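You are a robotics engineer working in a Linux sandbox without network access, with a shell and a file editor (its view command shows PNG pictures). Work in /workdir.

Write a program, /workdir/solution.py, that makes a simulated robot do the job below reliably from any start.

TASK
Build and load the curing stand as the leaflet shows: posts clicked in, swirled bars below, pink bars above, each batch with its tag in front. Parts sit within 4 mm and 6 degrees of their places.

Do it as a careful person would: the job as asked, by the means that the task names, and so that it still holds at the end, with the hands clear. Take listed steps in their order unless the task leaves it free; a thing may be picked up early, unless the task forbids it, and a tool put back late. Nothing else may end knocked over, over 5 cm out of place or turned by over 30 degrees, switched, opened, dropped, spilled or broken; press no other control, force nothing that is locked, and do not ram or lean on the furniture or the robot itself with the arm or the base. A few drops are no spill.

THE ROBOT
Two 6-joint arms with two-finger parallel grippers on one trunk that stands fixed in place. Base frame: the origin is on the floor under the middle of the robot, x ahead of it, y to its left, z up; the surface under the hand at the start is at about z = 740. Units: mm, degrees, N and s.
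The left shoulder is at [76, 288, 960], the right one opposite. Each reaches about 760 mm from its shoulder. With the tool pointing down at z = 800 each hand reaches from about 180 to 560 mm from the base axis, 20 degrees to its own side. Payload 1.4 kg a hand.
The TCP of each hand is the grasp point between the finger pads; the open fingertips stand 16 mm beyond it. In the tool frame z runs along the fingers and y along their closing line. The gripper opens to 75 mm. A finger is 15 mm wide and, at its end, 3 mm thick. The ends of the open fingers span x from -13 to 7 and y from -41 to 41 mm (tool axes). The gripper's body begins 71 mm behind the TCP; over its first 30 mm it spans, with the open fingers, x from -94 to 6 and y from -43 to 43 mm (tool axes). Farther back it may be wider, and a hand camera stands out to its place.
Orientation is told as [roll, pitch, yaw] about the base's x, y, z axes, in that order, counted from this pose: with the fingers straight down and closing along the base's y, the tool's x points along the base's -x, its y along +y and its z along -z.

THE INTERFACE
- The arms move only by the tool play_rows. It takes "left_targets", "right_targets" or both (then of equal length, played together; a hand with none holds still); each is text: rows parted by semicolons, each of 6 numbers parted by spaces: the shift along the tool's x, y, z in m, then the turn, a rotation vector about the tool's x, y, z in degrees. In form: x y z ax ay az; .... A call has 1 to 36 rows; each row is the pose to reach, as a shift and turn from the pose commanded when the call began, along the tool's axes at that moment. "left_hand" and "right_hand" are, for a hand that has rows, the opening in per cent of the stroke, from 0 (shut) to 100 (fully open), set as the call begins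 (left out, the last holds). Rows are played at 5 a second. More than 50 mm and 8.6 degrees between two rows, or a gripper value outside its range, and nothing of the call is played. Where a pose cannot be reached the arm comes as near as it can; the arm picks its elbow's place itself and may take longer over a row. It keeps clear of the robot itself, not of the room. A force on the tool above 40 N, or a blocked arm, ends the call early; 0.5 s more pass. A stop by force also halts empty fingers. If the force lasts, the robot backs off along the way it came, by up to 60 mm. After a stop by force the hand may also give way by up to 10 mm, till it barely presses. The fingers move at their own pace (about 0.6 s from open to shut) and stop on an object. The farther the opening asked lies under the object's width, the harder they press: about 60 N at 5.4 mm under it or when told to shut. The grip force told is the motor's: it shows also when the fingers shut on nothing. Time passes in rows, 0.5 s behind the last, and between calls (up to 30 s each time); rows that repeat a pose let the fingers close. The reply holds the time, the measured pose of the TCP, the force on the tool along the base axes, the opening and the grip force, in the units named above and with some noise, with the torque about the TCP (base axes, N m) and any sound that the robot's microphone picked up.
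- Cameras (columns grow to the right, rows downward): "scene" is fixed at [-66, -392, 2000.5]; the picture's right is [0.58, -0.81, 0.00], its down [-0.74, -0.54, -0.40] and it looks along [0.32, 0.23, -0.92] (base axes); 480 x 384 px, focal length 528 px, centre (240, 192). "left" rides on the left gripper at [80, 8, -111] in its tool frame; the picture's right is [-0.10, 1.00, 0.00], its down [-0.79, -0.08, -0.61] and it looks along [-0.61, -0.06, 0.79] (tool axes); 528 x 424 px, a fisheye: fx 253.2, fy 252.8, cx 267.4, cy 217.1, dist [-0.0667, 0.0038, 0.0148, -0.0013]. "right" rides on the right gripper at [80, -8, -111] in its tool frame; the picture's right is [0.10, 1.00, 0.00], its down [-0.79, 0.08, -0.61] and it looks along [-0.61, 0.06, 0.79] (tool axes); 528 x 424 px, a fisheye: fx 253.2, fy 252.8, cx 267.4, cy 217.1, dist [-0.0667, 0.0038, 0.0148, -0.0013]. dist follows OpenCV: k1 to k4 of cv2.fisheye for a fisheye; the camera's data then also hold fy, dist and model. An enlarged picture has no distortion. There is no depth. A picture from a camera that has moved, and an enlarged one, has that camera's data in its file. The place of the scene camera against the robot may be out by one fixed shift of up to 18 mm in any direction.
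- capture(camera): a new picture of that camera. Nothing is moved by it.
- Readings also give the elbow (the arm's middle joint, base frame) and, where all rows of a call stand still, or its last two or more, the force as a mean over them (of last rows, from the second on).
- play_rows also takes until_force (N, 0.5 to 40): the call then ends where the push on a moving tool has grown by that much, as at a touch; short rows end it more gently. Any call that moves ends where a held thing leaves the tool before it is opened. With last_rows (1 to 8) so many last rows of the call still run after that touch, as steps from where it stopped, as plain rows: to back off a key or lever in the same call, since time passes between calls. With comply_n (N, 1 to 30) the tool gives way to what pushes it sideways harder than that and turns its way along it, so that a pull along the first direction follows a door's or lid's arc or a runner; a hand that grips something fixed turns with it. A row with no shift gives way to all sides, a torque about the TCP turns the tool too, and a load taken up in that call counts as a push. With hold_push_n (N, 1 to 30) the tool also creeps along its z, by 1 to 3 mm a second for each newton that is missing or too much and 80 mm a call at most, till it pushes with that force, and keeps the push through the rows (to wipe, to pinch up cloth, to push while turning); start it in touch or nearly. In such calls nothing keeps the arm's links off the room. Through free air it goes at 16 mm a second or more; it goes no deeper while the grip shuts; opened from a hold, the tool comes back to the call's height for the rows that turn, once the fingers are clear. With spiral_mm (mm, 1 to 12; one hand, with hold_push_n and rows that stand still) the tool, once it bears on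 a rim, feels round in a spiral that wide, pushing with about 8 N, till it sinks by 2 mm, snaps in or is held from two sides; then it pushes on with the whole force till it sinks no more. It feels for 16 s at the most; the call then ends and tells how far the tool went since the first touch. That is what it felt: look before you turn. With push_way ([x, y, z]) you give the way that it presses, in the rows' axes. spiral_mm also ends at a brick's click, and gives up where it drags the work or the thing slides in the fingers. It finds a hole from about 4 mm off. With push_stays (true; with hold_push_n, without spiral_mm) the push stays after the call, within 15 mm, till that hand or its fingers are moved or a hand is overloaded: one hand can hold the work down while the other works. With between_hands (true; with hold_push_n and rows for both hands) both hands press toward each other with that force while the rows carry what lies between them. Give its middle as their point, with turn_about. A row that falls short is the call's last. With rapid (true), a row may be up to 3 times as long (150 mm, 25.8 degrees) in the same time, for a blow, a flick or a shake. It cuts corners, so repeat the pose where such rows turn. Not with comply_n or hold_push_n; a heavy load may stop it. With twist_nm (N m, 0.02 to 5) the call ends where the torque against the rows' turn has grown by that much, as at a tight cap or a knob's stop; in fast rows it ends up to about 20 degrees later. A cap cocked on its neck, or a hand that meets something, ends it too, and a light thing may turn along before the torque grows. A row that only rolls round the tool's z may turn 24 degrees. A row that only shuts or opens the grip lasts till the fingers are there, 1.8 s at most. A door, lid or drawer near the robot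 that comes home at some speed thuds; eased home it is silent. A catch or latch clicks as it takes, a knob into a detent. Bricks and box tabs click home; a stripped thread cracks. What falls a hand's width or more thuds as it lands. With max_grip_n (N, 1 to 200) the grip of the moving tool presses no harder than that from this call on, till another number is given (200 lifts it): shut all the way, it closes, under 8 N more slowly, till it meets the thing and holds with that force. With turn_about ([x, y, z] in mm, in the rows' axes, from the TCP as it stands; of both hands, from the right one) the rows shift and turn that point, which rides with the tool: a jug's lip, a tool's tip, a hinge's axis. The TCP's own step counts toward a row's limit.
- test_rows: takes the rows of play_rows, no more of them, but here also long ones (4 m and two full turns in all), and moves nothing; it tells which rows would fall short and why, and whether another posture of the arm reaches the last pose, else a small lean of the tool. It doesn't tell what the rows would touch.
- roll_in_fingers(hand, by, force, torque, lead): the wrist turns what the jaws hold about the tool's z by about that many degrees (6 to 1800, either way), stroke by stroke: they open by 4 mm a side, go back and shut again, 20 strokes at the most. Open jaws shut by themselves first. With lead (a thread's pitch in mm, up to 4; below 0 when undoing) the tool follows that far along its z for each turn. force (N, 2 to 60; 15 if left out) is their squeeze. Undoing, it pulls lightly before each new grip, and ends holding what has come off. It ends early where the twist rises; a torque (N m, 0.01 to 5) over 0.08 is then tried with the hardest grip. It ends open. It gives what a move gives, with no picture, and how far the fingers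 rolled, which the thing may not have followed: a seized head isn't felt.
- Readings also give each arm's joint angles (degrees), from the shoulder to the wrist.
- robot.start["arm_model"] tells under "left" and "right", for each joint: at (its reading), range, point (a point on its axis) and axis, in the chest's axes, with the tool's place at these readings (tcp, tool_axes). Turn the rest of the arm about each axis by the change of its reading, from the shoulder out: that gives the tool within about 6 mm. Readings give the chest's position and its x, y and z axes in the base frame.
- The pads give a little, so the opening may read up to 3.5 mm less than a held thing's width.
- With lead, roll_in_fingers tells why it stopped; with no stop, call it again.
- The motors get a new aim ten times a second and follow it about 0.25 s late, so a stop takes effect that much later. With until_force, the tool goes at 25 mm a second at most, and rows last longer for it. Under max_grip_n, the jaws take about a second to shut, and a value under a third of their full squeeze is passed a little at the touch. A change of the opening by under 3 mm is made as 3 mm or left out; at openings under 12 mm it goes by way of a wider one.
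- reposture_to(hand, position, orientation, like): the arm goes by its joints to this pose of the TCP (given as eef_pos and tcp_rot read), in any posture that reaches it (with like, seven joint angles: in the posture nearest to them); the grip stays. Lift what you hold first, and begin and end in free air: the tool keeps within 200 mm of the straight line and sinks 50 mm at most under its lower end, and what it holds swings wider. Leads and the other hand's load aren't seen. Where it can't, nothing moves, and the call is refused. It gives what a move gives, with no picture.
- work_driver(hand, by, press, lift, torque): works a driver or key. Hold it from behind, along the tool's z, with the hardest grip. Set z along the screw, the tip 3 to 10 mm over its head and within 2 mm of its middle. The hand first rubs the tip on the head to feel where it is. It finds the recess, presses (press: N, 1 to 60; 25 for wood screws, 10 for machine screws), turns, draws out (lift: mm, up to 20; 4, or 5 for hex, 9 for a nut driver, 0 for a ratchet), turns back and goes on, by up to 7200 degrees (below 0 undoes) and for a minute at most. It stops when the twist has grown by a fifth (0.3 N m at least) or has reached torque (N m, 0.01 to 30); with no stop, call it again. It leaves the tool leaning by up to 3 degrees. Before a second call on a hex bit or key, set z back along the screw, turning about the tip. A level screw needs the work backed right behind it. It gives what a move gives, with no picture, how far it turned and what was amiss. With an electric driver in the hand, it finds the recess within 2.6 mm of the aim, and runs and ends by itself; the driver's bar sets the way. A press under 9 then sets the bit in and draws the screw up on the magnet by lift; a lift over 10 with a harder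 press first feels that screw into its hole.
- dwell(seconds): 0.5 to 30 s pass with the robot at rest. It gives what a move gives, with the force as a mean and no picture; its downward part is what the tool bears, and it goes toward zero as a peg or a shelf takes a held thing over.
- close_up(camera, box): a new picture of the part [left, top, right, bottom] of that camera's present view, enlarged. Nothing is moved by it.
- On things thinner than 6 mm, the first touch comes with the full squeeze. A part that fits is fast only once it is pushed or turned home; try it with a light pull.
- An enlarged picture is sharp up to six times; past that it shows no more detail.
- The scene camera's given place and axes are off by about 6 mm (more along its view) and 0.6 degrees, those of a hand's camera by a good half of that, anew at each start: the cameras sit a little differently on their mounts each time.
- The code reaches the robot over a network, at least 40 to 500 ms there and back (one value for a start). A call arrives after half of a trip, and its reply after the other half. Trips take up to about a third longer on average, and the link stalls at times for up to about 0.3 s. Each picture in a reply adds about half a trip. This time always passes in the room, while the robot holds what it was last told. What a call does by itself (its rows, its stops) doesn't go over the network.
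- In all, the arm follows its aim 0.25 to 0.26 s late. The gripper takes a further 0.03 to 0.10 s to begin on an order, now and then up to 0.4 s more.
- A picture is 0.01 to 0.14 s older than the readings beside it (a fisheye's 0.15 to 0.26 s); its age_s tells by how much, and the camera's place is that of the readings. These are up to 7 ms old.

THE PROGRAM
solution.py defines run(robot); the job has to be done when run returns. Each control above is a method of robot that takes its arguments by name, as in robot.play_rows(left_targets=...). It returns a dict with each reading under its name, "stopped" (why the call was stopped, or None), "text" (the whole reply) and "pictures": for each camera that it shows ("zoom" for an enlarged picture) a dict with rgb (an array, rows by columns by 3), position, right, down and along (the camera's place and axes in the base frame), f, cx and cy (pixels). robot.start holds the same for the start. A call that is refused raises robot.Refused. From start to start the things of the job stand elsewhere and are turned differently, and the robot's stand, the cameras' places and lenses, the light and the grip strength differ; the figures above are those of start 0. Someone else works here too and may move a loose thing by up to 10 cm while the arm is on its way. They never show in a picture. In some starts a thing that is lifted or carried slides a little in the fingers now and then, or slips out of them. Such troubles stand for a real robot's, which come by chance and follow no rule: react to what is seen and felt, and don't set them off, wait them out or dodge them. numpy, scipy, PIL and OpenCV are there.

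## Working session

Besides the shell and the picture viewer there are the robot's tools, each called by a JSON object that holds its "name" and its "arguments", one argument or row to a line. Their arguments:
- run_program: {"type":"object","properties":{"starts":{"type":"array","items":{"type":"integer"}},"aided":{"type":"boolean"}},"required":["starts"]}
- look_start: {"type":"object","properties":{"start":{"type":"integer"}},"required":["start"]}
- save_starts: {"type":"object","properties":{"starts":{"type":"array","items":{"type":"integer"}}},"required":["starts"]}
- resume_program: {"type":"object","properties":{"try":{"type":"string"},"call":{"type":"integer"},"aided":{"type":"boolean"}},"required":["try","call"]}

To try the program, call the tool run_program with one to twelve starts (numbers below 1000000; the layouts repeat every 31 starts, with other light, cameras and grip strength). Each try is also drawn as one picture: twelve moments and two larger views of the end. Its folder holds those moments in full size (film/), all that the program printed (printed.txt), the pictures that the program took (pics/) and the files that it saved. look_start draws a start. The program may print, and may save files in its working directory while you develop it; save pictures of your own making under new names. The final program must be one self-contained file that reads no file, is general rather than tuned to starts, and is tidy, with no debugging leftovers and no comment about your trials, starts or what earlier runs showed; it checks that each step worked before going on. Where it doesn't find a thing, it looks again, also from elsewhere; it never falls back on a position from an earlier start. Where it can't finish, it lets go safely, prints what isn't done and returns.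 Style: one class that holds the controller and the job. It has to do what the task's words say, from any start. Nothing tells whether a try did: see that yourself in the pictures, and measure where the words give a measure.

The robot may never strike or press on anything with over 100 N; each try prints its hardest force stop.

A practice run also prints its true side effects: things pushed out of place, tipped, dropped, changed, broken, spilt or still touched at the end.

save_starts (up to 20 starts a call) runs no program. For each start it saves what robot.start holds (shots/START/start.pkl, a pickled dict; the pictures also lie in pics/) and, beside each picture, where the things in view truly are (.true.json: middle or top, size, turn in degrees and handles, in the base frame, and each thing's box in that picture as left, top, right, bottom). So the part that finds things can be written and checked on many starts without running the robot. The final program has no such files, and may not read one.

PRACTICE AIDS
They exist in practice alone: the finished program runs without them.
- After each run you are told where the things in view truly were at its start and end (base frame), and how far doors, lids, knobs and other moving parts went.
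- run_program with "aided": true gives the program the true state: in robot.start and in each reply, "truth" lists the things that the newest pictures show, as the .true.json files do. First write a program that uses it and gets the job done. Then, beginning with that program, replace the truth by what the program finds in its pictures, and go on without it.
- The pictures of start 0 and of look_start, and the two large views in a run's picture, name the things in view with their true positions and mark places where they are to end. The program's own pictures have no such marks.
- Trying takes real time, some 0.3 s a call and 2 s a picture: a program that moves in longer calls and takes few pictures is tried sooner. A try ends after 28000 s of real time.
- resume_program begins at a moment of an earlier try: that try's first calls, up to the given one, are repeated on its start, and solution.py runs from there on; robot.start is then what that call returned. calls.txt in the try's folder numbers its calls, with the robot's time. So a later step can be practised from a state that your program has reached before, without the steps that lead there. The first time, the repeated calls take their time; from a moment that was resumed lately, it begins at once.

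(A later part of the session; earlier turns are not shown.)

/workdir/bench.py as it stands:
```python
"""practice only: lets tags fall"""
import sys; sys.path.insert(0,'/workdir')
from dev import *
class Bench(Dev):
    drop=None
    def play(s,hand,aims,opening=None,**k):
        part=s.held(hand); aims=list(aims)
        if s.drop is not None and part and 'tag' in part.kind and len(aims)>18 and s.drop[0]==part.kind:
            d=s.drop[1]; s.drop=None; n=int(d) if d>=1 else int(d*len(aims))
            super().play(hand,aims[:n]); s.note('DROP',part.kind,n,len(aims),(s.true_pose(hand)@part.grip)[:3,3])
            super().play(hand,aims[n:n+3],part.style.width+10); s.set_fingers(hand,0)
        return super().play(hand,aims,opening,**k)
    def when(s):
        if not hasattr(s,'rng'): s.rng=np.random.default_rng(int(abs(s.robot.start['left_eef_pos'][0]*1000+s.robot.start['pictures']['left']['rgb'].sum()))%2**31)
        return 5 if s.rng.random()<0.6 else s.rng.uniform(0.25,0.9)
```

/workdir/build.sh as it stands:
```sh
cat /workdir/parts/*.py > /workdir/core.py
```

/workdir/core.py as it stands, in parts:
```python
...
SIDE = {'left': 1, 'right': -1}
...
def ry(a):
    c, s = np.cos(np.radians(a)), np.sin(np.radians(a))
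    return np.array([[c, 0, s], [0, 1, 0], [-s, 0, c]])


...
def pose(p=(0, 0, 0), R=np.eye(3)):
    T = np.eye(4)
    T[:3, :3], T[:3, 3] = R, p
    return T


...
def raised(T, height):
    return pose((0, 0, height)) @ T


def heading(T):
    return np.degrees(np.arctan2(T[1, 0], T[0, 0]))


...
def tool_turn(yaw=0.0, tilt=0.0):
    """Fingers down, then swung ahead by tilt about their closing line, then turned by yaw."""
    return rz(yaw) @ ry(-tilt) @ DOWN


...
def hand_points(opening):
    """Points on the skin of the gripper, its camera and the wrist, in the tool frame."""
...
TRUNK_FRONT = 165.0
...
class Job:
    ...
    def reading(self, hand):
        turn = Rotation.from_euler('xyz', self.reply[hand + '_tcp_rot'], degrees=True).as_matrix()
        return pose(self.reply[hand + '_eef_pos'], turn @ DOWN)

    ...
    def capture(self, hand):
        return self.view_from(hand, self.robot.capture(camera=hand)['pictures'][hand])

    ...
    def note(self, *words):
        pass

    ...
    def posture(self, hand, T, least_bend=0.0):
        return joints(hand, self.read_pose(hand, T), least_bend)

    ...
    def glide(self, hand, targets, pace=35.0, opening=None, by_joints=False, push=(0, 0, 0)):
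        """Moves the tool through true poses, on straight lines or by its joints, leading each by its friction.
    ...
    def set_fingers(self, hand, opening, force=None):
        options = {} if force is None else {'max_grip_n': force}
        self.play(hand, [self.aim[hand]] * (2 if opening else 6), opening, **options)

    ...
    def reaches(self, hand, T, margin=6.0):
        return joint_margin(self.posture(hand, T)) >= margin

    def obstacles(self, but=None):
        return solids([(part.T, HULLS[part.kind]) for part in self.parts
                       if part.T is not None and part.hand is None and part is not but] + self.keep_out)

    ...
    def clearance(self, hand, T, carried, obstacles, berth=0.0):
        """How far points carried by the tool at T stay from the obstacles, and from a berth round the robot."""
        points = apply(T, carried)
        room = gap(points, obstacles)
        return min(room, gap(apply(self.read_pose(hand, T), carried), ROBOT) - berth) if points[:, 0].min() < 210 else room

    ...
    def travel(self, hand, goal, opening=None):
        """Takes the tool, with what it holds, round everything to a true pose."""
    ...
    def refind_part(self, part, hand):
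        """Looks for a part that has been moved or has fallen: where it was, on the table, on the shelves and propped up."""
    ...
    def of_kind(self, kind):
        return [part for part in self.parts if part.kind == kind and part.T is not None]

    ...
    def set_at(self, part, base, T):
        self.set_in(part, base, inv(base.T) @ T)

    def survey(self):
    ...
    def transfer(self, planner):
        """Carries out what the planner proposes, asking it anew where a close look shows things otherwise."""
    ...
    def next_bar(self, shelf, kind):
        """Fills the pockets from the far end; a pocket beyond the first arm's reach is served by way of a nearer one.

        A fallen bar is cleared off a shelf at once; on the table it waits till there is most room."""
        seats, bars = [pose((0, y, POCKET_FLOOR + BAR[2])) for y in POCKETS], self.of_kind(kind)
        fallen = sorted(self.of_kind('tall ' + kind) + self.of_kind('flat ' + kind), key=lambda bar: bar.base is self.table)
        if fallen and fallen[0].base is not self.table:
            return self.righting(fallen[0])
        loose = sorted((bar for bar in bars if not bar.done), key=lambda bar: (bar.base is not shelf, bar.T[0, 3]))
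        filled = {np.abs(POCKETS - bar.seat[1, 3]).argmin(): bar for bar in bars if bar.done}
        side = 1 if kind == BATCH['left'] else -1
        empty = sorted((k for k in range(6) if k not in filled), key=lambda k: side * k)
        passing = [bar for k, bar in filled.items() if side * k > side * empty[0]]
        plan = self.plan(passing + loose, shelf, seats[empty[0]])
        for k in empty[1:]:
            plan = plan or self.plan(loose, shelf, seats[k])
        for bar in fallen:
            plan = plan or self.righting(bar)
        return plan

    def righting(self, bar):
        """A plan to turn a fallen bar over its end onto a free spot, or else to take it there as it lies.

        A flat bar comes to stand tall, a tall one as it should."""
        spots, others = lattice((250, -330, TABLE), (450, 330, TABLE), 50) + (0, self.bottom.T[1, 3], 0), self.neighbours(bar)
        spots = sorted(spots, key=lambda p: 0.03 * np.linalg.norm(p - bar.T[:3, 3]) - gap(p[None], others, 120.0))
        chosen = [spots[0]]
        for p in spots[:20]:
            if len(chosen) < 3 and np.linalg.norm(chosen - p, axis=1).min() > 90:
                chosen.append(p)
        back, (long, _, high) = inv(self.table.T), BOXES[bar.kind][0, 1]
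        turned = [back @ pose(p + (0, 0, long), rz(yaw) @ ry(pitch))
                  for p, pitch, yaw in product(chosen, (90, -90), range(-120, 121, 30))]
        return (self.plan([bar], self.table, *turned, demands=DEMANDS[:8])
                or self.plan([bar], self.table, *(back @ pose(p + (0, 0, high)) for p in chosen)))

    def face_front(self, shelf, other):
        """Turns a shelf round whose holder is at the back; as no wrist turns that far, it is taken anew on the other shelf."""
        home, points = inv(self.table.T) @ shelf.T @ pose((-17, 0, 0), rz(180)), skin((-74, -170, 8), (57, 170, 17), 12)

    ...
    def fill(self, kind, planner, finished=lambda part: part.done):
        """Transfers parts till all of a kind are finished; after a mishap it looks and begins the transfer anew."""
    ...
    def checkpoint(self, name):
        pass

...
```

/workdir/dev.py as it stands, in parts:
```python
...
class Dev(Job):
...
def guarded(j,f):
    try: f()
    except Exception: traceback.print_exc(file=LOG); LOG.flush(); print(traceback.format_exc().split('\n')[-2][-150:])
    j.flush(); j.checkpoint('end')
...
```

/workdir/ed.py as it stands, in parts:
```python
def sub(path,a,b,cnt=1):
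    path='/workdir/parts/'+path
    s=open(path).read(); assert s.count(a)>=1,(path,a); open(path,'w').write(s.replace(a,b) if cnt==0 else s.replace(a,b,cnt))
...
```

View /workdir/v/m.jpg

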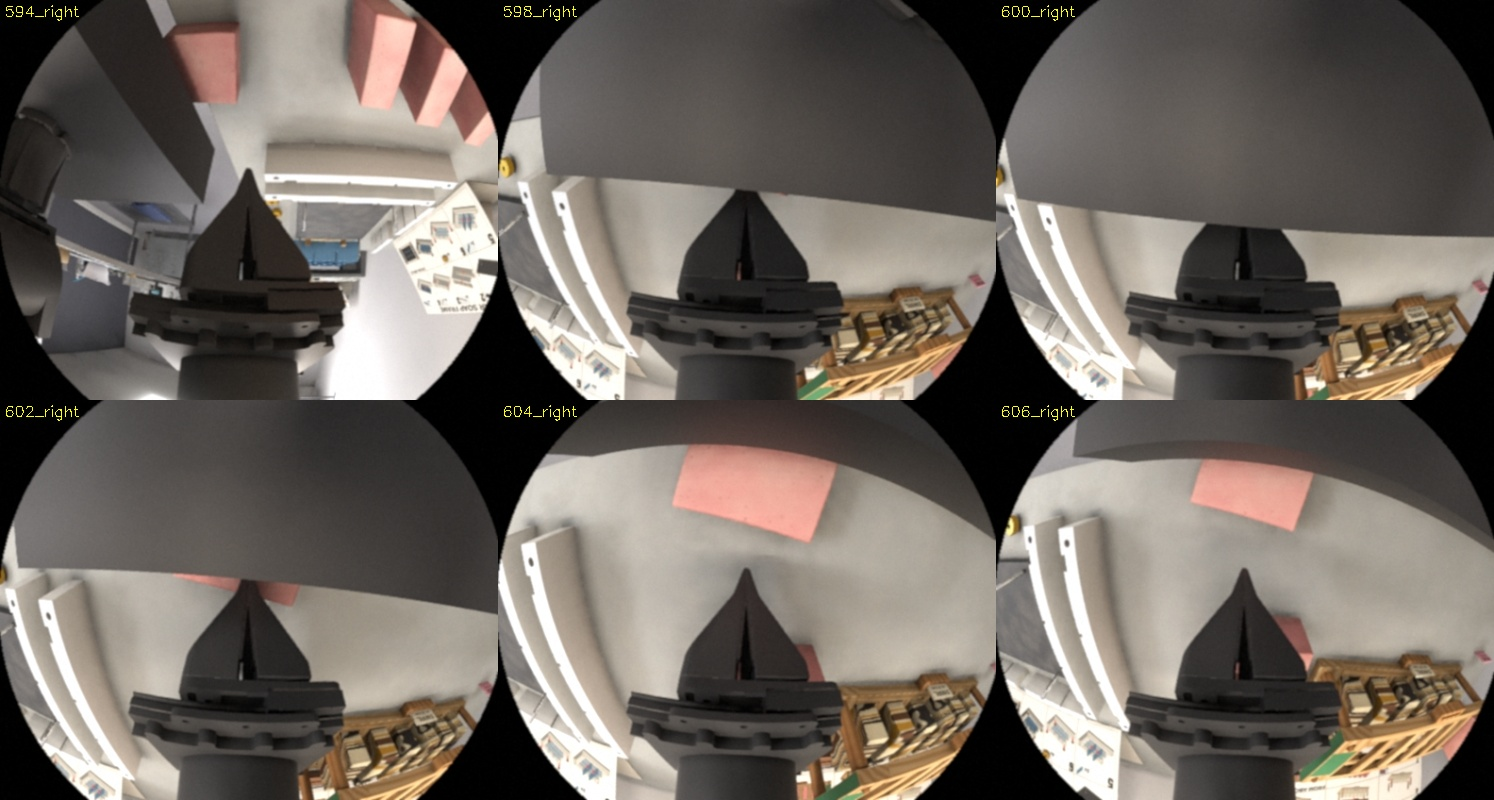

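```bash
cd /workdir && cat > solution.py <<'EOF'
import sys; sys.path.insert(0,'/workdir')
from dev import *
def run(robot):
    st=dict(robot.start); st['pictures']={h:robot.capture(camera=h)['pictures'][h] for h in SIDE}
    class R:
        start=st; Refused=robot.Refused
        def __getattr__(s,k): return getattr(robot,k)
    j=Dev(R()); h='right'
    def go():
        tool=pose((180,-347,768+16),tool_turn(-90,0))
        tool=pose((180,-347,768+16),tool_turn(0,0))
        print(j.posture(h,tool))
        j.glide(h,[pose((260,-350,900),tool_turn(0,0))],by_joints=True)
        j.glide(h,[raised(tool,20)],10); print(j.reading(h)[:3,3])
        j.glide(h,[raised(tool,-3)],6); print(j.reading(h)[:3,3],j.reply['right_wrist_force'])
        for x in range(8,65,8):
            j.glide(h,[pose((x,0,-3))@tool],4); j.capture(h); print(j.reading(h)[:3,3],j.reply['right_wrist_force'])
        j.glide(h,[pose((60,0,40))@tool],6); j.capture(h)
    try: go()
    except Exception: print(traceback.format_exc())
EOF
```

```text
(no output)
```

{"name": "resume_program", "arguments": {
  "try": "070_start224",
  "call": 540
}}

```text
start 224: the program ran to its end; ended at 956 s after 45 calls; force stops 0; side effects: none; picture: runs/073_start224/film.png
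truly, at the start (base frame, mm): bottom slatted shelf middle [413.0, -81.0, 748.0], turned -94.0 degrees; green-ended shelf middle [240.0, -80.0, 748.0], turned -88.0 degrees; swirled soap bar middle [211.0, 163.0, 770.0], turned -90.0 degrees; swirled soap bar middle [262.0, 151.0, 770.0], turned -94.0 degrees; swirled soap bar middle [343.0, 186.0, 770.0], turned -91.0 degrees; swirled soap bar middle [391.0, 204.0, 770.0], turned -94.0 degrees; swirled soap bar middle [446.0, 172.0, 770.0], turned -79.0 degrees; swirled soap bar middle [526.0, 193.0, 770.0], turned -77.0 degrees; batch tag middle [547.0, 79.0, 764.0], turned -94.0 degrees; rose clay soap bar middle [209.0, -362.0, 770.0], turned -104.0 degrees; rose clay soap bar middle [267.0, -352.0, 770.0], turned -95.0 degrees; rose clay soap bar middle [314.0, -323.0, 770.0], turned -90.0 degrees; rose clay soap bar middle [370.0, -334.0, 770.0], turned -88.0 degrees; rose clay soap bar middle [447.0, -346.0, 770.0], turned -92.0 degrees; rose clay soap bar middle [519.0, -315.0, 770.0], turned -112.0 degrees; batch tag middle [529.0, -190.0, 764.0], turned -94.0 degrees
truly, at the end (base frame, mm): bottom slatted shelf middle [412.0, -81.0, 748.0], turned -94.0 degrees; green-ended shelf middle [413.0, -80.0, 851.0], turned -94.0 degrees; swirled soap bar middle [425.0, -11.0, 778.0], turned -4.0 degrees; swirled soap bar middle [413.0, -200.0, 778.0], turned 177.0 degrees; swirled soap bar middle [416.0, -152.0, 778.0], turned 177.0 degrees; swirled soap bar middle [420.0, -107.0, 778.0], turned -4.0 degrees; swirled soap bar middle [421.0, -57.0, 778.0], turned -4.0 degrees; swirled soap bar middle [429.0, 38.0, 778.0], turned -4.0 degrees; batch tag middle [356.0, -76.0, 763.0], turned -94.0 degrees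; rose clay soap bar middle [178.0, -347.0, 754.0], turned -101.0 degrees; rose clay soap bar middle [428.0, 38.0, 880.0], turned 177.0 degrees; rose clay soap bar middle [314.0, -323.0, 770.0], turned -90.0 degrees; rose clay soap bar middle [370.0, -334.0, 770.0], turned -88.0 degrees; rose clay soap bar middle [447.0, -346.0, 770.0], turned -92.0 degrees; rose clay soap bar middle [519.0, -315.0, 770.0], turned -112.0 degrees; batch tag middle [349.0, 161.0, 758.0], turned -89.0 degrees
[-15.99  -0.76 156.86  23.9   -0.    15.99]
[ 188.3 -347.7  814.4]
[ 185.8 -348.1  794. ] [-0.5, 0.5, 3.3]
[ 188.3 -347.1  785. ] [-1.2, 0.1, 1.3]
[ 189.9 -346.3  783.5] [-6.4, -0.8, 6.5]
[ 190.9 -345.8  783.7] [-6.4, -2.1, 6.5]
[ 198.2 -345.4  783.7] [-6.0, -0.7, 5.2]
[ 209.2 -345.3  783.1] [-7.1, -0.1, 5.5]
[ 226.4 -346.4  781.2] [-3.6, -0.8, 1.2]
[ 238.1 -347.2  780.4] [-5.8, -1.3, 1.5]
[ 242.9 -346.7  780.1] [-6.3, 0.1, 1.2]
```

```bash
cd /workdir && cp final_067.py solution.py && grep -H "slipped out" runs/*/log.txt | grep TROUBLE | awk '{print $5,$6}' | sort | uniq -c; ls runs/*/log.txt | wc -l; grep -H -B3 "tag slipped out" runs/*/log.txt | cut -c1-220 | grep -v pulse | head -60; grep -H "GIVEUP" runs/0[4-9]*/log.txt | cut -c1-160
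```

```text
      1 green shelf
     10 pink bar
      1 post slipped
     12 rose tag
     14 swirl tag
     18 swirled bar
242
runs/042_start18/log.txt-194 395 closed 50.40 13.60
runs/042_start18/log.txt-195 397 glide left [-0.20 -0.32 -0.14 -0.15 0.03 -0.06] q [-26.0 58.4 58.6 46.8 3.5 30.2] [0.04 0.03 -0.11 0.03 0.15 0.05] [0.00 -1.00 -1.00 1.00 -1.00 -1.00]
runs/042_start18/log.txt-196 400 STOP stopped in row 6 (left hand): the held thing left the tool; the commanded pose is now the measured one [] 22.40
runs/042_start18/log.txt:196 400 TROUBLE the swirl tag slipped out
--
runs/058_start170/log.txt-251 468 closed 49.60 13.50
runs/058_start170/log.txt-252 471 glide left [1.45 -0.65 -10.7 0.25 0.43 -0.08] q [-22.6 70.2 38.3 46.2 4.8 15.7] [0.07 -2.57 2.74 -0.74 -0.01 0.02] [0.00 1.00 -1.00 1.00 0.00 0.00]
runs/058_start170/log.txt-253 477 STOP stopped in row 27 (left hand): the held thing left the tool; the commanded pose is now the measured one [] 27.20
runs/058_start170/log.txt:253 477 TROUBLE the swirl tag slipped out
--
runs/069_start0/log.txt-230 452 closed 50.20 13.80
runs/069_start0/log.txt-231 454 glide left [-0.13 0.06 -0.83 -0.03 -0.17 -0.07] q [-28.4 58.2 59.7 39.3 4.5 21.0] [0.07 0.13 -0.57 0.54 -0.08 0.01] [1.00 -1.00 -1.00 1.00 -1.00 1.00]
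runs/069_start0/log.txt-232 456 DROP swirl tag 5 34 [545.5 13.6 840.7]
runs/069_start0/log.txt:234 463 TROUBLE the swirl tag slipped out
--
runs/069_start0/log.txt-255 533 closed 2.50 19.30
runs/069_start0/log.txt-256 535 glide right [-1.30 -0.20 -1.36 0.03 0.73 -0.07] q [1.62 47.1 78.3 50.4 25.0 86.7] [0.02 -0.43 0.46 -0.76 0.02 0.06] [0.00 -1.00 -1.00 1.00 -1.00 -1.00]
runs/069_start0/log.txt-257 536 DROP rose tag 5 48 [537.9 -250.2 831.5]
runs/069_start0/log.txt:259 540 TROUBLE the rose tag slipped out
--
runs/069_start1/log.txt-220 450 closed 50.50 12.30
runs/069_start1/log.txt-221 453 glide left [0.16 -0.80 -0.69 -0.11 0.19 -0.10] q [-12.1 53.5 66.8 35.3 -3.8 14.8] [-0.04 -0.32 0.42 -0.30 0.22 0.08] [0.00 -1.00 -1.00 1.00 -1.00 -1.00]
runs/069_start1/log.txt-222 455 DROP swirl tag 5 33 [573.4 170.3 844.8]
runs/069_start1/log.txt:224 461 TROUBLE the swirl tag slipped out
--
runs/069_start1/log.txt-254 542 closed 2.70 11.90
runs/069_start1/log.txt-255 544 glide right [0.21 -1.50 1.59 0.14 0.01 -0.02] q [15.0 65.7 43.7 57.3 27.2 71.7] [0.16 0.05 0.35 -0.43 -0.16 -0.21] [1.00 -1.00 -1.00 1.00 -1.00 1.00]
runs/069_start1/log.txt-256 552 DROP rose tag 34 41 [372.8 -328.8 813.1]
runs/069_start1/log.txt:258 555 TROUBLE the rose tag slipped out
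--
runs/069_start11/log.txt-264 516 closed 50.40 12.70
runs/069_start11/log.txt-265 518 glide left [-0.79 -0.02 -1.68 0.28 0.20 0.17] q [-15.6 45.7 81.3 28.2 -1.66 10.0] [0.14 -0.20 -0.03 -0.07 -0.36 -0.15] [-1.00 -1.00 -1.00 1.00 1.00 1.00]
runs/069_start11/log.txt-266 520 DROP swirl tag 5 33 [539.8 167.7 844.0]
runs/069_start11/log.txt:268 527 TROUBLE the swirl tag slipped out
--
runs/069_start11/log.txt-284 571 closed 2.60 13.90
runs/069_start11/log.txt-285 573 glide right [-0.92 -0.43 -2.29 -0.01 0.46 -0.11] q [16.3 53.9 66.4 52.1 24.0 68.0] [0.02 -0.40 0.22 -0.22 -0.10 0.09] [0.00 -1.00 -1.00 1.00 -1.00 -1.00]
runs/069_start11/log.txt-286 575 DROP rose tag 5 39 [521.6 -98.1 835.8]
runs/069_start11/log.txt:288 579 TROUBLE the rose tag slipped out
--
runs/069_start13/log.txt-252 492 closed 50.20 11.70
runs/069_start13/log.txt-253 494 glide left [0.42 0.09 -1.20 0.09 0.37 -0.13] q [-9.6 46.0 81.5 31.8 -1.37 10.6] [-0.06 -0.47 0.64 -0.56 0.03 0.14] [1.00 -1.00 -1.00 1.00 -1.00 1.00]
runs/069_start13/log.txt-254 500 DROP swirl tag 27 32 [368.5 76.8 817.8]
runs/069_start13/log.txt:256 506 TROUBLE the swirl tag slipped out
--
runs/069_start13/log.txt-279 563 closed 2.70 12.70
runs/069_start13/log.txt-280 565 glide right [-1.73 0.69 -3.1 -0.20 0.25 0.27] q [21.0 62.6 49.4 59.0 23.7 66.3] [-0.21 -0.24 -0.18 0.12 0.16 -0.11] [1.00 -1.00 -1.00 1.00 -1.00 -1.00]
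runs/069_start13/log.txt-281 567 DROP rose tag 5 41 [545.3 -61.1 851.4]
runs/069_start13/log.txt:283 570 TROUBLE the rose tag slipped out
--
runs/069_start16/log.txt-188 409 glide left [3.0 1.52 1.00 0.27 -0.42 0.42] q [-6.7 44.6 84.3 32.7 -4.6 9.6] [-0.11 -0.18 0.54 0.04 -0.38 -0.26] [1.00 -1.00 -1.00 1.00 1.00 1.00]
runs/069_start16/log.txt-189 413 DROP swirl tag 17 37 [517.4 156.4 906.8]
runs/069_start16/log.txt-190 415 STOP None ['heard: thud'] 60.50
runs/069_start16/log.txt:191 420 TROUBLE the swirl tag slipped out
--
runs/069_start16/log.txt-211 481 glide right [0.22 -0.37 -1.40 -0.00 -0.10 0.20] q [23.6 56.8 60.6 50.9 24.0 62.2] [-0.01 -0.08 -0.17 0.26 0.05 -0.14] [0.00 -1.00 -1.00 1.00 1.00 1.00]
runs/069_start16/log.txt-212 486 DROP rose tag 20 39 [439.1 -225.0 851.7]
runs/069_start16/log.txt-213 487 STOP None ['heard: thud'] 12.60
runs/069_start16/log.txt:214 489 TROUBLE the rose tag slipped out
--
runs/042_start14/log.txt:555 1033 GIVEUP the pink bar is not where it was
runs/042_start16/log.txt:684 1372 GIVEUP no arm reaches
runs/042_start17/log.txt:628 1115 GIVEUP the pink bar is not where it was
runs/042_start18/log.txt:207 434 GIVEUP the swirl tag was not found again
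runs/044_start41/log.txt:71 169 GIVEUP a swirled bar was not found
runs/044_start45/log.txt:70 198 GIVEUP a swirled bar was not found
runs/044_start46/log.txt:211 437 GIVEUP no arm reaches
runs/044_start48/log.txt:248 492 GIVEUP a swirled bar was not found
runs/045_start41/log.txt:86 211 GIVEUP a swirled bar was not found
runs/045_start48/log.txt:37 93 GIVEUP a pink bar was not found
runs/045_start79/log.txt:736 1472 GIVEUP no arm reaches
runs/049_start133/log.txt:644 1472 GIVEUP a pink bar was not found
runs/049_start134/log.txt:1463 1751 GIVEUP the swirled bar does not go in
runs/049_start136/log.txt:2349 2353 GIVEUP the swirl tag does not go in
runs/049_start139/log.txt:26 61 GIVEUP a swirled bar was not found
runs/051_start139/log.txt:756 1264 GIVEUP a pink bar was not found
runs/058_start165/log.txt:539 1097 GIVEUP no arm reaches
runs/058_start170/log.txt:264 513 GIVEUP the swirl tag was not found again
runs/061_start20/log.txt:255 472 GIVEUP no arm reaches
runs/061_start22/log.txt:630 1040 GIVEUP the rose tag does not stand
runs/061_start25/log.txt:239 493 GIVEUP the swirl tag was not found again
runs/061_start29/log.txt:707 1335 GIVEUP no arm reaches
runs/066_start201/log.txt:4493 5174 GIVEUP the rose tag does not go in
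```

```bash
cd /workdir && sed -n 200,420p parts/c_seeing.py
```

```text
        if part.hand is None:
            return part.T
        return (view.tool if part.hand == view.hand else self.true_pose(part.hand)) @ part.grip

    def clear_sight(self, view, points, own=None, behind=0.0):
        """Which points show in the view, not hidden by the hand, the trunk or a part other than own."""
        eye = (view.tool @ view.mount)[:3, 3]
        clear = in_picture(view, points)
        between_fingers = own and own.hand and 'tag' in own.kind and own.style is not FACE_STYLE
        covers = [(view.tool, hand_boxes(view.opening), -1.0 if between_fingers else 1.5), (view.tool @ inv(view.read), TRUNK, 0)]
        covers += [(self.pose_in(view, part), BOXES[part.kind], 1.5) for part in self.parts
                   if part is not own and part.T is not None and own is not False]
        for T, boxes, grow in covers:
            back = inv(T)
            clear[clear] = ~crosses(apply(back, points[clear]), apply(back, eye), boxes, grow, behind)
        return clear

    def showing(self, view, part, T):
        """The samples of a part's outline, in its own frame, that the view shows with the part at T."""
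        eye = apply(inv(T), (view.tool @ view.mount)[:3, 3])
        rows = outline(part.kind, eye, view.lens.get('model') != 'fisheye')
        if part.stripes is not None:
            rows = np.r_[rows[np.abs(rows[:, 4]) < 0.5], part.stripes]
        if part.kind != 'post':
            rows = rows[~crosses(rows[:, :3], eye, BOXES[part.kind], -0.5)]
        return rows[self.clear_sight(view, apply(T, rows[:, :3]), part, 3.0)]

    def find_foot(self, view, bar):
        """Corrects the grip of a bar that still stands on the table: its near end begins at the outermost edge."""
        T, (x, _, z) = view.tool @ bar.grip, BAR
        T[2, 3] = TABLE + np.abs(T[2, :3]) @ BAR
        edge = line((-x, -10, -z), (-x, 10, -z), (-1, 0, -1), ANY, 1)
        steps, J = self.scan(self.enlarged(view, apply(T, (-x, 0, -z))), edge, T, 27)
        peak = peaks(np.median(steps, 0)[None])[0]
        pixels = (np.nonzero(peak >= min(8, peak.max()))[0][-1] - len(peak) // 2) / 2
        shift = pixels / (J[:, :3].mean(0) @ T[:3, 0])
        self.note('foot', T[2, 3] - (view.tool @ bar.grip)[2, 3], shift)
        bar.grip = inv(view.tool) @ T @ pose((shift if abs(shift) < 5 else 0, 0, 0))

    def learn_stripes(self, view, bar):
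        """Takes the stripes of a held bar as its outline, in place of the cross edges that they look like."""
        T, (x, _, z), rows = view.tool @ bar.grip, BAR, []
        for y, sense in product((-9, -3, 3, 9), (-1, 1)):
            rows += [line((-x, y, 2 - z), (-x, y, z - 3), (0, 0, sense), BRIGHT, 0.4),
                     line((3 - x, y, z), (x - 3, y, z), (sense, 0, 0), BRIGHT, 0.5)]
        rows = np.vstack(rows)
        rows[:, 3:6] = 0, 1, 0
        steps = self.scan(view, rows, T, 1)[0]
        rows = rows[(steps.argmax(1) == 3) & (steps[:, 3] > 8) & self.clear_sight(view, apply(T, rows[:, :3]), bar)]
        bar.stripes = rows if len(rows) > 20 else None

    @staticmethod
    def scan(view, rows, T, reach):
        """The colour steps across outline samples placed at T, and their pixels' gradients for a step of T."""
        rows = placed(T, rows)
        steps, gradient = edge_steps(view, rows, reach)
        return steps, lever(rows[:, :3], T[:3, 3], gradient)

    def fit(self, views, part, start, spread, pivot=None):
        """The part's pose by its outline, and the share of that outline which the pictures bear out.

        The spread tells how far it may be from start, along its own axes and turned about its origin or a pivot."""
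        root = np.kron(np.eye(2), start[:3, :3]) * spread
        if pivot is not None:
            root[:3, 3:] = np.radians(np.cross(root[3:, 3:].T, start[:3, 3] - pivot)).T
        T, support, cov = start, 0.0, root @ root.T
        for k, reach in enumerate(REACHES):
            if k in (0, 1, 3):
                shown = [(view, rows) for view in views for rows in [self.showing(view, part, T)] if len(rows)]
            if sum(len(rows) for _, rows in shown) < 12:
                return start, 0.0
            steps, J = map(np.concatenate, zip(*(self.scan(view, rows, T, reach) for view, rows in shown)))
            if k == 0:
                T = nudged(T, consensus(steps, J, cov))
            else:
                T = nudged(T, improvement(steps, J, np.linalg.inv(cov), offset(start, T))[0])
                support = borne_out(steps).mean()
        return T, support

    def top_view(self, view, grid):
        """The view laid onto a grid of points, and where the hand and the picture's rim leave it clear."""
        coarse = grid[::2, ::2]
        clear = self.clear_sight(view, coarse.reshape(-1, 3), False).reshape(coarse.shape[:2]).astype(np.uint8)
        return (cv2.GaussianBlur(sample(view.image, pixels_of(view, grid)), (0, 0), 0.6),
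                cv2.erode(clear, None).repeat(2, 0).repeat(2, 1)[:len(grid), :grid.shape[1]])

    def search(self, views, kind, start, span, turns, count=1):
        """The likeliest poses of a level part within span (x, y) of start, by the outline of its top."""
        rows = placed(pose(R=start[:3, :3]), outline(kind, start[2, :3] * 1e5 + 1e-3))
        rows = rows[rows[:, 2] > rows[:, 2].max() - 2]
        of_wood = kind in SHELF_OUTLINE or kind == 'rack'
        radius = int(np.linalg.norm(rows[:, :2], axis=1).max() / MAP_STEP) + 5
        xs, ys = (np.arange(-n, n + 1) * MAP_STEP for n in np.array(span) // MAP_STEP + radius)
        grid = np.stack(np.meshgrid(xs, ys, [rows[:, 2].mean()], indexing='ij'), -1)[:, :, 0] + start[:3, 3]
        edges, seen, tint = 0, 1e-3, np.ones(grid.shape[:2])
        for view in views:
            top, clear = self.top_view(view, grid)
            slope = np.gradient(top, axis=0) + 1j * np.gradient(top, axis=1)
            if of_wood:
                step = -slope @ rows[0, 9:12]
            else:
                step = (slope ** 2).mean(2) + 1.5 * (slope[..., 0] - slope[..., 2]) ** 2
                tint = np.minimum(tint, np.where(clear, unlike_table(top), 1))
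            weight = clear * unit((view.tool @ view.mount)[:3, 3] - grid)[..., 2] ** 4
            edges, seen = edges + weight * step / (np.abs(step) + (12 if of_wood else 30)), seen + weight
        edges, tint = edges / seen, cv2.morphologyEx(tint, cv2.MORPH_CLOSE, np.ones((5, 5)))
        field = cv2.GaussianBlur(np.dstack([edges.real, edges.imag, tint * (seen > 2e-3)]).astype(np.float32), (0, 0), 0.8)
        scores = []
        for turn in turns:
            turned = placed(pose(R=rz(turn)), rows)
            out = unit(turned[:, 6:8])
            way = (out @ [1, 1j]) ** (1 if of_wood else 2)
            kernel = np.zeros((2 * radius + 1, 2 * radius + 1, 3), np.float32)
            filled = np.array([0, 0, 0 if of_wood else 1.5])
            for shift, value in ((0, np.c_[way.real, way.imag, 0 * way.real]), (-3, filled), (4, -filled)):
                np.add.at(kernel, tuple(np.round((turned[:, :2] + shift * out).T / MAP_STEP).astype(int) + radius), value)
            scores.append(cv2.matchTemplate(field, kernel, cv2.TM_CCORR))
        best, which, poses = np.max(scores, 0), np.argmax(scores, 0), []
        for _ in range(count):
            i, j = np.unravel_index(best.argmax(), best.shape)
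            poses.append(nudged(start, np.r_[xs[i + radius], ys[j + radius], 0, 0, 0, turns[which[i, j]]]))
            best[max(i - 4, 0):i + 5, max(j - 4, 0):j + 5] = -np.inf
        return poses

    def register(self, view, guesses=None, least=0.3):
        """Fits the landmarks in a view and updates the filter with those of which the least share is borne out."""
        hand, near = view.hand, self.arm_states(view.hand)[-6:]
        keep = np.exp(-np.linalg.norm(offset(self.last_look[hand], view.read) * [1, 1, 1, 3, 3, 3]) / 120 - 0.03)
        self.last_look[hand] = view.read
        self.state[near] *= keep
        self.cov[near] *= keep
        self.cov[:, near] *= keep
        self.cov[near, near] += (1 - keep ** 2) * ARM_SPREAD[-6:] ** 2
        marks = [mark for mark in self.marks if mark.T is not None and mark.hand is None]
        for mark in marks:
            self.doubt(mark, (0.05 if mark is self.rack else 0.15) * LYING)
        match = self.agree(view, marks, guesses or {}, least)
        if max(match.support, default=0) < 0.7 and not guesses:
            self.cov[near, near] += ASTRAY ** 2
            wide = self.agree(view, marks, {}, 0.85)
            if wide.marks:
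                match = wide
            else:
                self.cov[near, near] -= ASTRAY ** 2
        if not match.marks:
            bars = [part for part in self.parts if part.base is self.table and part.T is not None and 'bar' in part.kind]
            bars.sort(key=lambda bar: -len(self.showing(view, bar, bar.T)))
            match = self.agree(view, bars[:3], {}, 0.55)
        gain = self.cov @ match.rows.T @ np.linalg.inv(match.before)
        expected = self.true_pose(hand, view.read)
        self.state += gain @ match.step
        self.cov -= gain @ (match.before - match.after) @ gain.T
        for mark in self.marks + [self.table]:
            k = self.mark_states(mark)
            if mark.T is not None:
                mark.T, self.state[k] = nudged(mark.T, self.state[k]), 0
        self.carry_along()
        view.tool = nudged(view.read, offset(view.read, expected) + match.step[:6])
        view.support = {mark.kind: share for mark, share in zip(match.marks, match.support)}

    def carry_along(self):
        for part in self.parts[len(self.marks):]:
            if part.base is not None and part.T is not None:
                part.T = part.base.T @ part.seat

    def agree(self, view, marks, guesses, least):
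        """Aligns the view with those of the parts that it bears out; a part that is no landmark counts as roughly known."""
        while True:
            G, noise = self.error_rows(view.hand, view.read), [0.15, 0.15, 0.15, 0.06, 0.06, 0.06]
            for mark in marks:
                if mark.number < len(self.marks):
                    G, noise = np.r_[G, np.eye(len(self.state))[self.mark_states(mark)]], noise + [0.05] * 3 + [0.02] * 3
                else:
                    rows = riding(mark.T[:3, 3] - self.table.T[:3, 3]) @ np.eye(len(self.state))[self.mark_states(self.table)]
                    G, noise = np.r_[G, rows], noise + [2, 2, 0.2, 0.1, 0.1, 1]
            before = G @ self.cov @ G.T + np.diag(np.square(noise))
            step, after, support = self.align(view, marks, guesses, before)
            if min(support, default=1) >= least:
                return Bag(marks=marks, support=support, rows=G, step=step, before=before, after=after)
            marks = [mark for mark, share in zip(marks, support) if share >= least]

    def align(self, view, marks, guesses, before):
        """The steps of the tool and the landmarks that best explain a view, their covariance and support."""
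        expected, prior = self.error_rows(view.hand, view.read) @ self.state, np.linalg.inv(before)
        step = np.concatenate([np.zeros(6)] + [offset(m.T, guesses.get(m.kind, m.T)) for m in marks])
        for k, reach in enumerate((9, 7, 5) + REACHES[1:] if guesses else REACHES):
            view.tool = nudged(view.read, expected + step[:6])
            poses = [nudged(mark.T, step[6 * i + 6:6 * i + 12]) for i, mark in enumerate(marks)]
            if k in (0, 1, 3):
                shown = [self.showing(view, mark, T) for mark, T in zip(marks, poses)]
            used = [i for i, rows in enumerate(shown) if len(rows) >= 25]
            if not used:
                return 0 * step, before, [0.0] * len(marks)
            scans = [self.scan(view, shown[i], poses[i], reach) for i in used]
            steps, own = map(np.concatenate, zip(*scans))
            owner = np.repeat(used, [len(shown[i]) for i in used])
            arms = np.array([T[:3, 3] - view.tool[:3, 3] for T in poses])[owner]
            J = np.hstack([-own - np.c_[0 * arms, np.radians(np.cross(arms, own[:, :3]))]]
                          + [own * (owner == i)[:, None] for i in range(len(marks))])
            if reach == REACHES[0]:
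                step = step + consensus(steps, J, before)
            else:
                change, after = improvement(steps, J, prior, step)
                step = step + change
        return step, after, [borne_out(steps)[owner == i].mean() if i in used else 0.0 for i in range(len(marks))]

    def colours(self, views, T, points):
        """The colours, from all views that show them, of points given in the frame T."""
        points = apply(T, points)
        return np.concatenate([sample(v.image, pixels_of(v, points)[None])[0][self.clear_sight(v, points, False)]
                               for v in views])

    def find_shelves(self, view):
        """Poses for the shelves that a view shows well, told apart by their end blocks."""
        guesses = {}
        ends = [(x, y, SHELF_TOP) for x in range(-24, 25, 8) for y in (-158, -150, 150, 158)]
        for T in self.search([view], 'green shelf', pose((380, 0, TABLE)), (220, 260), np.arange(-21, 22, 3), 14):
            T, support = self.fit([view], self.green, T, [4, 4, 5, 2, 2, 1.5])
            dots = self.colours([view], T, ends)
            for kind, fits in (('green shelf', dots[:, 1] > dots[:, 0] + 12), ('bottom shelf', wooden(dots))):
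                if len(dots) < 7 or support < 0.45 or fits.mean() < 0.75:
```

```bash
cd /workdir && cat ed.py && sed -n 420,470p parts/c_seeing.py && cat > e43.py <<'EOF'
from ed import *
sub(F,'''        for bar in fallen:
            plan = plan or self.righting(bar)
        return plan
''','''        for bar in fallen:
            plan = plan or self.righting(bar)
        nearest = min(loose + fallen, key=lambda bar: bar.T[0, 3])
        if plan is None and nearest.T[0, 3] < TRUNK_FRONT + 55:
            self.rake(nearest)
        return plan

    def rake(self, bar):
        """Strokes a bar that no grasp fits away from the trunk, with the shut fingertips pressed on its top."""
        hand, others = 'left' if bar.T[1, 3] > 0 else 'right', self.obstacles(bar)
        tip, far = bar.T[:3, 3] * (0, 1, 1) + (TRUNK_FRONT, 0, bar.style.foot - 6), pose((55, 0, 0))
        tools = (pose(tip + (x, 0, 0), ry(lean) @ tool_turn(yaw * SIDE[hand])) @ pose((2, 0, -16))
                 for x, lean, yaw in product((9, 12, 16, 20), (15, 20, 25, 30), (0, -30, 30, -60, 60, -90, 90)))
        for near in tools:
            stroke = [near, far @ near, raised(far @ near, 25), raised(near, 25)]
            if all(self.reaches(hand, T, 3) and self.clearance(hand, T, hand_points(0), others) > 2 for T in stroke):
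                self.note('rake', bar.kind, bar.T[:3, 3], heading(bar.T), near[:3, 3], near[:3, 2], heading(near))
                self.travel(hand, stroke[-1])
                self.set_fingers(hand, 0, bar.style.force)
                self.glide(hand, (3 * stroke)[:-1], 8)
                self.set_at(bar, self.table, pose((20, 0, 0)) @ bar.T)
                return self.refind_part(bar, hand)
''')
EOF
cp -r parts parts_bak18; python3 e43.py && sh build.sh && cat sm.sh lg.sh
```

```text
def sub(path,a,b,cnt=1):
    path='/workdir/parts/'+path
    s=open(path).read(); assert s.count(a)>=1,(path,a); open(path,'w').write(s.replace(a,b) if cnt==0 else s.replace(a,b,cnt))
def between(path,a,b,new):
    path='/workdir/parts/'+path
    s=open(path).read(); i=s.index(a); k=s.index(b,i) if b else len(s); open(path,'w').write(s[:i]+new+s[k:])
A,B,C,D,E,F='a_geometry.py b_models.py c_seeing.py d_moving.py e_job.py f_job.py'.split()
                if len(dots) < 7 or support < 0.45 or fits.mean() < 0.75:
                    continue
                score = support * len(self.showing(view, self.green, T)) ** 0.5
                if score > guesses.get(kind, (0, None))[0]:
                    guesses[kind] = score, T
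        return {kind: T for kind, (_, T) in guesses.items()}

    def holder_side(self, view, shelf):
        """Below zero where a view shows a shelf's tag holder as its pose has it, above zero where it shows it opposite."""
        walls = (lattice((x, -28, SHELF_TOP), (x, 28, SHELF_TOP), 4) for x in (-70, 70))
        near, far = (wooden(self.colours([view], shelf.T, wall)) for wall in walls)
        return (far.sum() + 1) / (len(far) + 2) - (near.sum() + 1) / (len(near) + 2)

    def adopt(self, view, guesses):
        """Registers a view from guessed poses; a landmark that is new or far from its place starts afresh."""
        for mark in self.marks:
            if mark.kind in guesses:
                T, G = guesses[mark.kind], self.error_rows(view.hand, view.read)[:3]
                allowed = 8 + 4 * np.sqrt(np.trace(G @ self.cov @ G.T))
                if mark.T is None or np.linalg.norm(offset(mark.T, T)[:2]) > allowed:
                    mark.T = pose((*T[:2, 3], TABLE + (RACK[2] if mark is self.rack else 0)), rz(heading(T)))
                    self.doubt(mark, 50 * LYING, afresh=True)
        self.register(view, guesses, 0.6)

    def find_rack(self, view):
        start = pose((*apply(self.bottom.T, (120, 0, 0))[:2], TABLE + RACK[2]))
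        trials = self.search([view], 'rack', start, (70, 120), np.arange(-15, 16, 2), 4)
        T, support = max((self.fit([view], self.rack, T, 9 * LYING) for T in trials), key=lambda fit: fit[1])
        return {'rack': T} if support > 0.5 else {}

    def occupied(self, points, but=None):
        """Whether one of the points lies in a known part."""
        return any(inside(points, part.T, BOXES[part.kind]).any() for part in self.parts
                   if part is not but and part.T is not None and part.hand is None)

    def borne_singly(self, views, part, T):
        """The share of a part's outline that the views bear out, where each may be a little off in its own way."""
        shares = [self.fit([view], part, T, (0.7, 0.7, 0.3, 0.1, 0.1, 0.3))[1] for view in views]
        return np.average(shares, weights=[len(self.showing(view, part, T)) + 1e-6 for view in views])

    def candidates(self, views, kind, start, span, spread):
        """(support, kind, pose) of what is shaped like a bar or a tag near start and is no known part, best first."""
        half, posture, found = BOXES[kind][0, 1], kind[:-len(plain(kind))], []
        core, face = (half - 8).clip(0), (half - (6, 5, 0)).clip(0)
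        body, top = lattice(-core, core, 12), lattice(face * [-1, -1, 1], face, 6)

        def looks_like(T):
            """Each view has a vote, since glare may bleach a bar's top in one of them."""
            votes = [soap_kind(self.colours([view], T, top)) for view in views] if 'bar' in kind else [kind]
            return max(filter(None, votes), key=votes.count, default=None)

#!/bin/sh
grep -E "plan|refound|refind|TROUBLE|STOP|set down|drawn|BLOCKED|GIVEUP|Error" $1/log.txt | grep -v snap | cut -c1-${W:-130}
#!/bin/sh
# lg.sh run [from] [to] : compact log
awk -v a=${2:-0} -v b=${3:-99999} '($1~/^[0-9]+$/) && $1>=a && $1<=b' $1/log.txt | grep -v -E "${X:- glide | pulse | look |CHECKPOINT}" | sed -e 's/\([ [-]\)0\.\([0-9]\)/\1.\2/g' | cut -c1-${W:-200}
```

```bash
cd /workdir && cat > solution.py <<'EOF'
import sys; sys.path.insert(0,'/workdir')
from bench import *
def run(robot):
    j=Bench(robot)
    def go():
        j.survey(); j.when(); r=j.rng
        h='left' if j.bottom.T[1,3]<0 else 'right'; kind=BATCH[h]
        bar=min(j.of_kind(kind),key=lambda b:b.T[0,3])
        y=j.bottom.T[1,3]+SIDE[h]*365; x=r.uniform(207,235)
        seat=inv(j.table.T)@pose((x,y,770),rz(-90+r.uniform(-15,15)))
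        j.transfer(lambda: j.plan([bar],j.table,seat))
        h=j.task.hand; R=ry(15)@tool_turn(-90*SIDE[h])
        p=bar.T[:3,3]
        j.travel(h,pose((p[0]+32,p[1],850),R)); j.set_fingers(h,0,20)
        j.glide(h,[pose((p[0]+32,p[1],805),R),pose((p[0]-16,p[1],805),R),pose((p[0]+10,p[1],860),R)],8)
        j.refind_part(bar,h); j.checkpoint('jam')
        full=j.of_kind; j.of_kind=lambda k:[b for b in full(k) if b is bar]
        try: j.fill(kind,lambda: j.next_bar(j.bottom,kind),lambda b: b.done or b is not bar)
        finally: del j.of_kind
        print('DONE')
    ck=j.snapshot
    j.snapshot=lambda: {k:v for k,v in ck().items() if k not in('of_kind','snapshot')}
    guarded(j,go)
EOF
```

```text
(no output)
```

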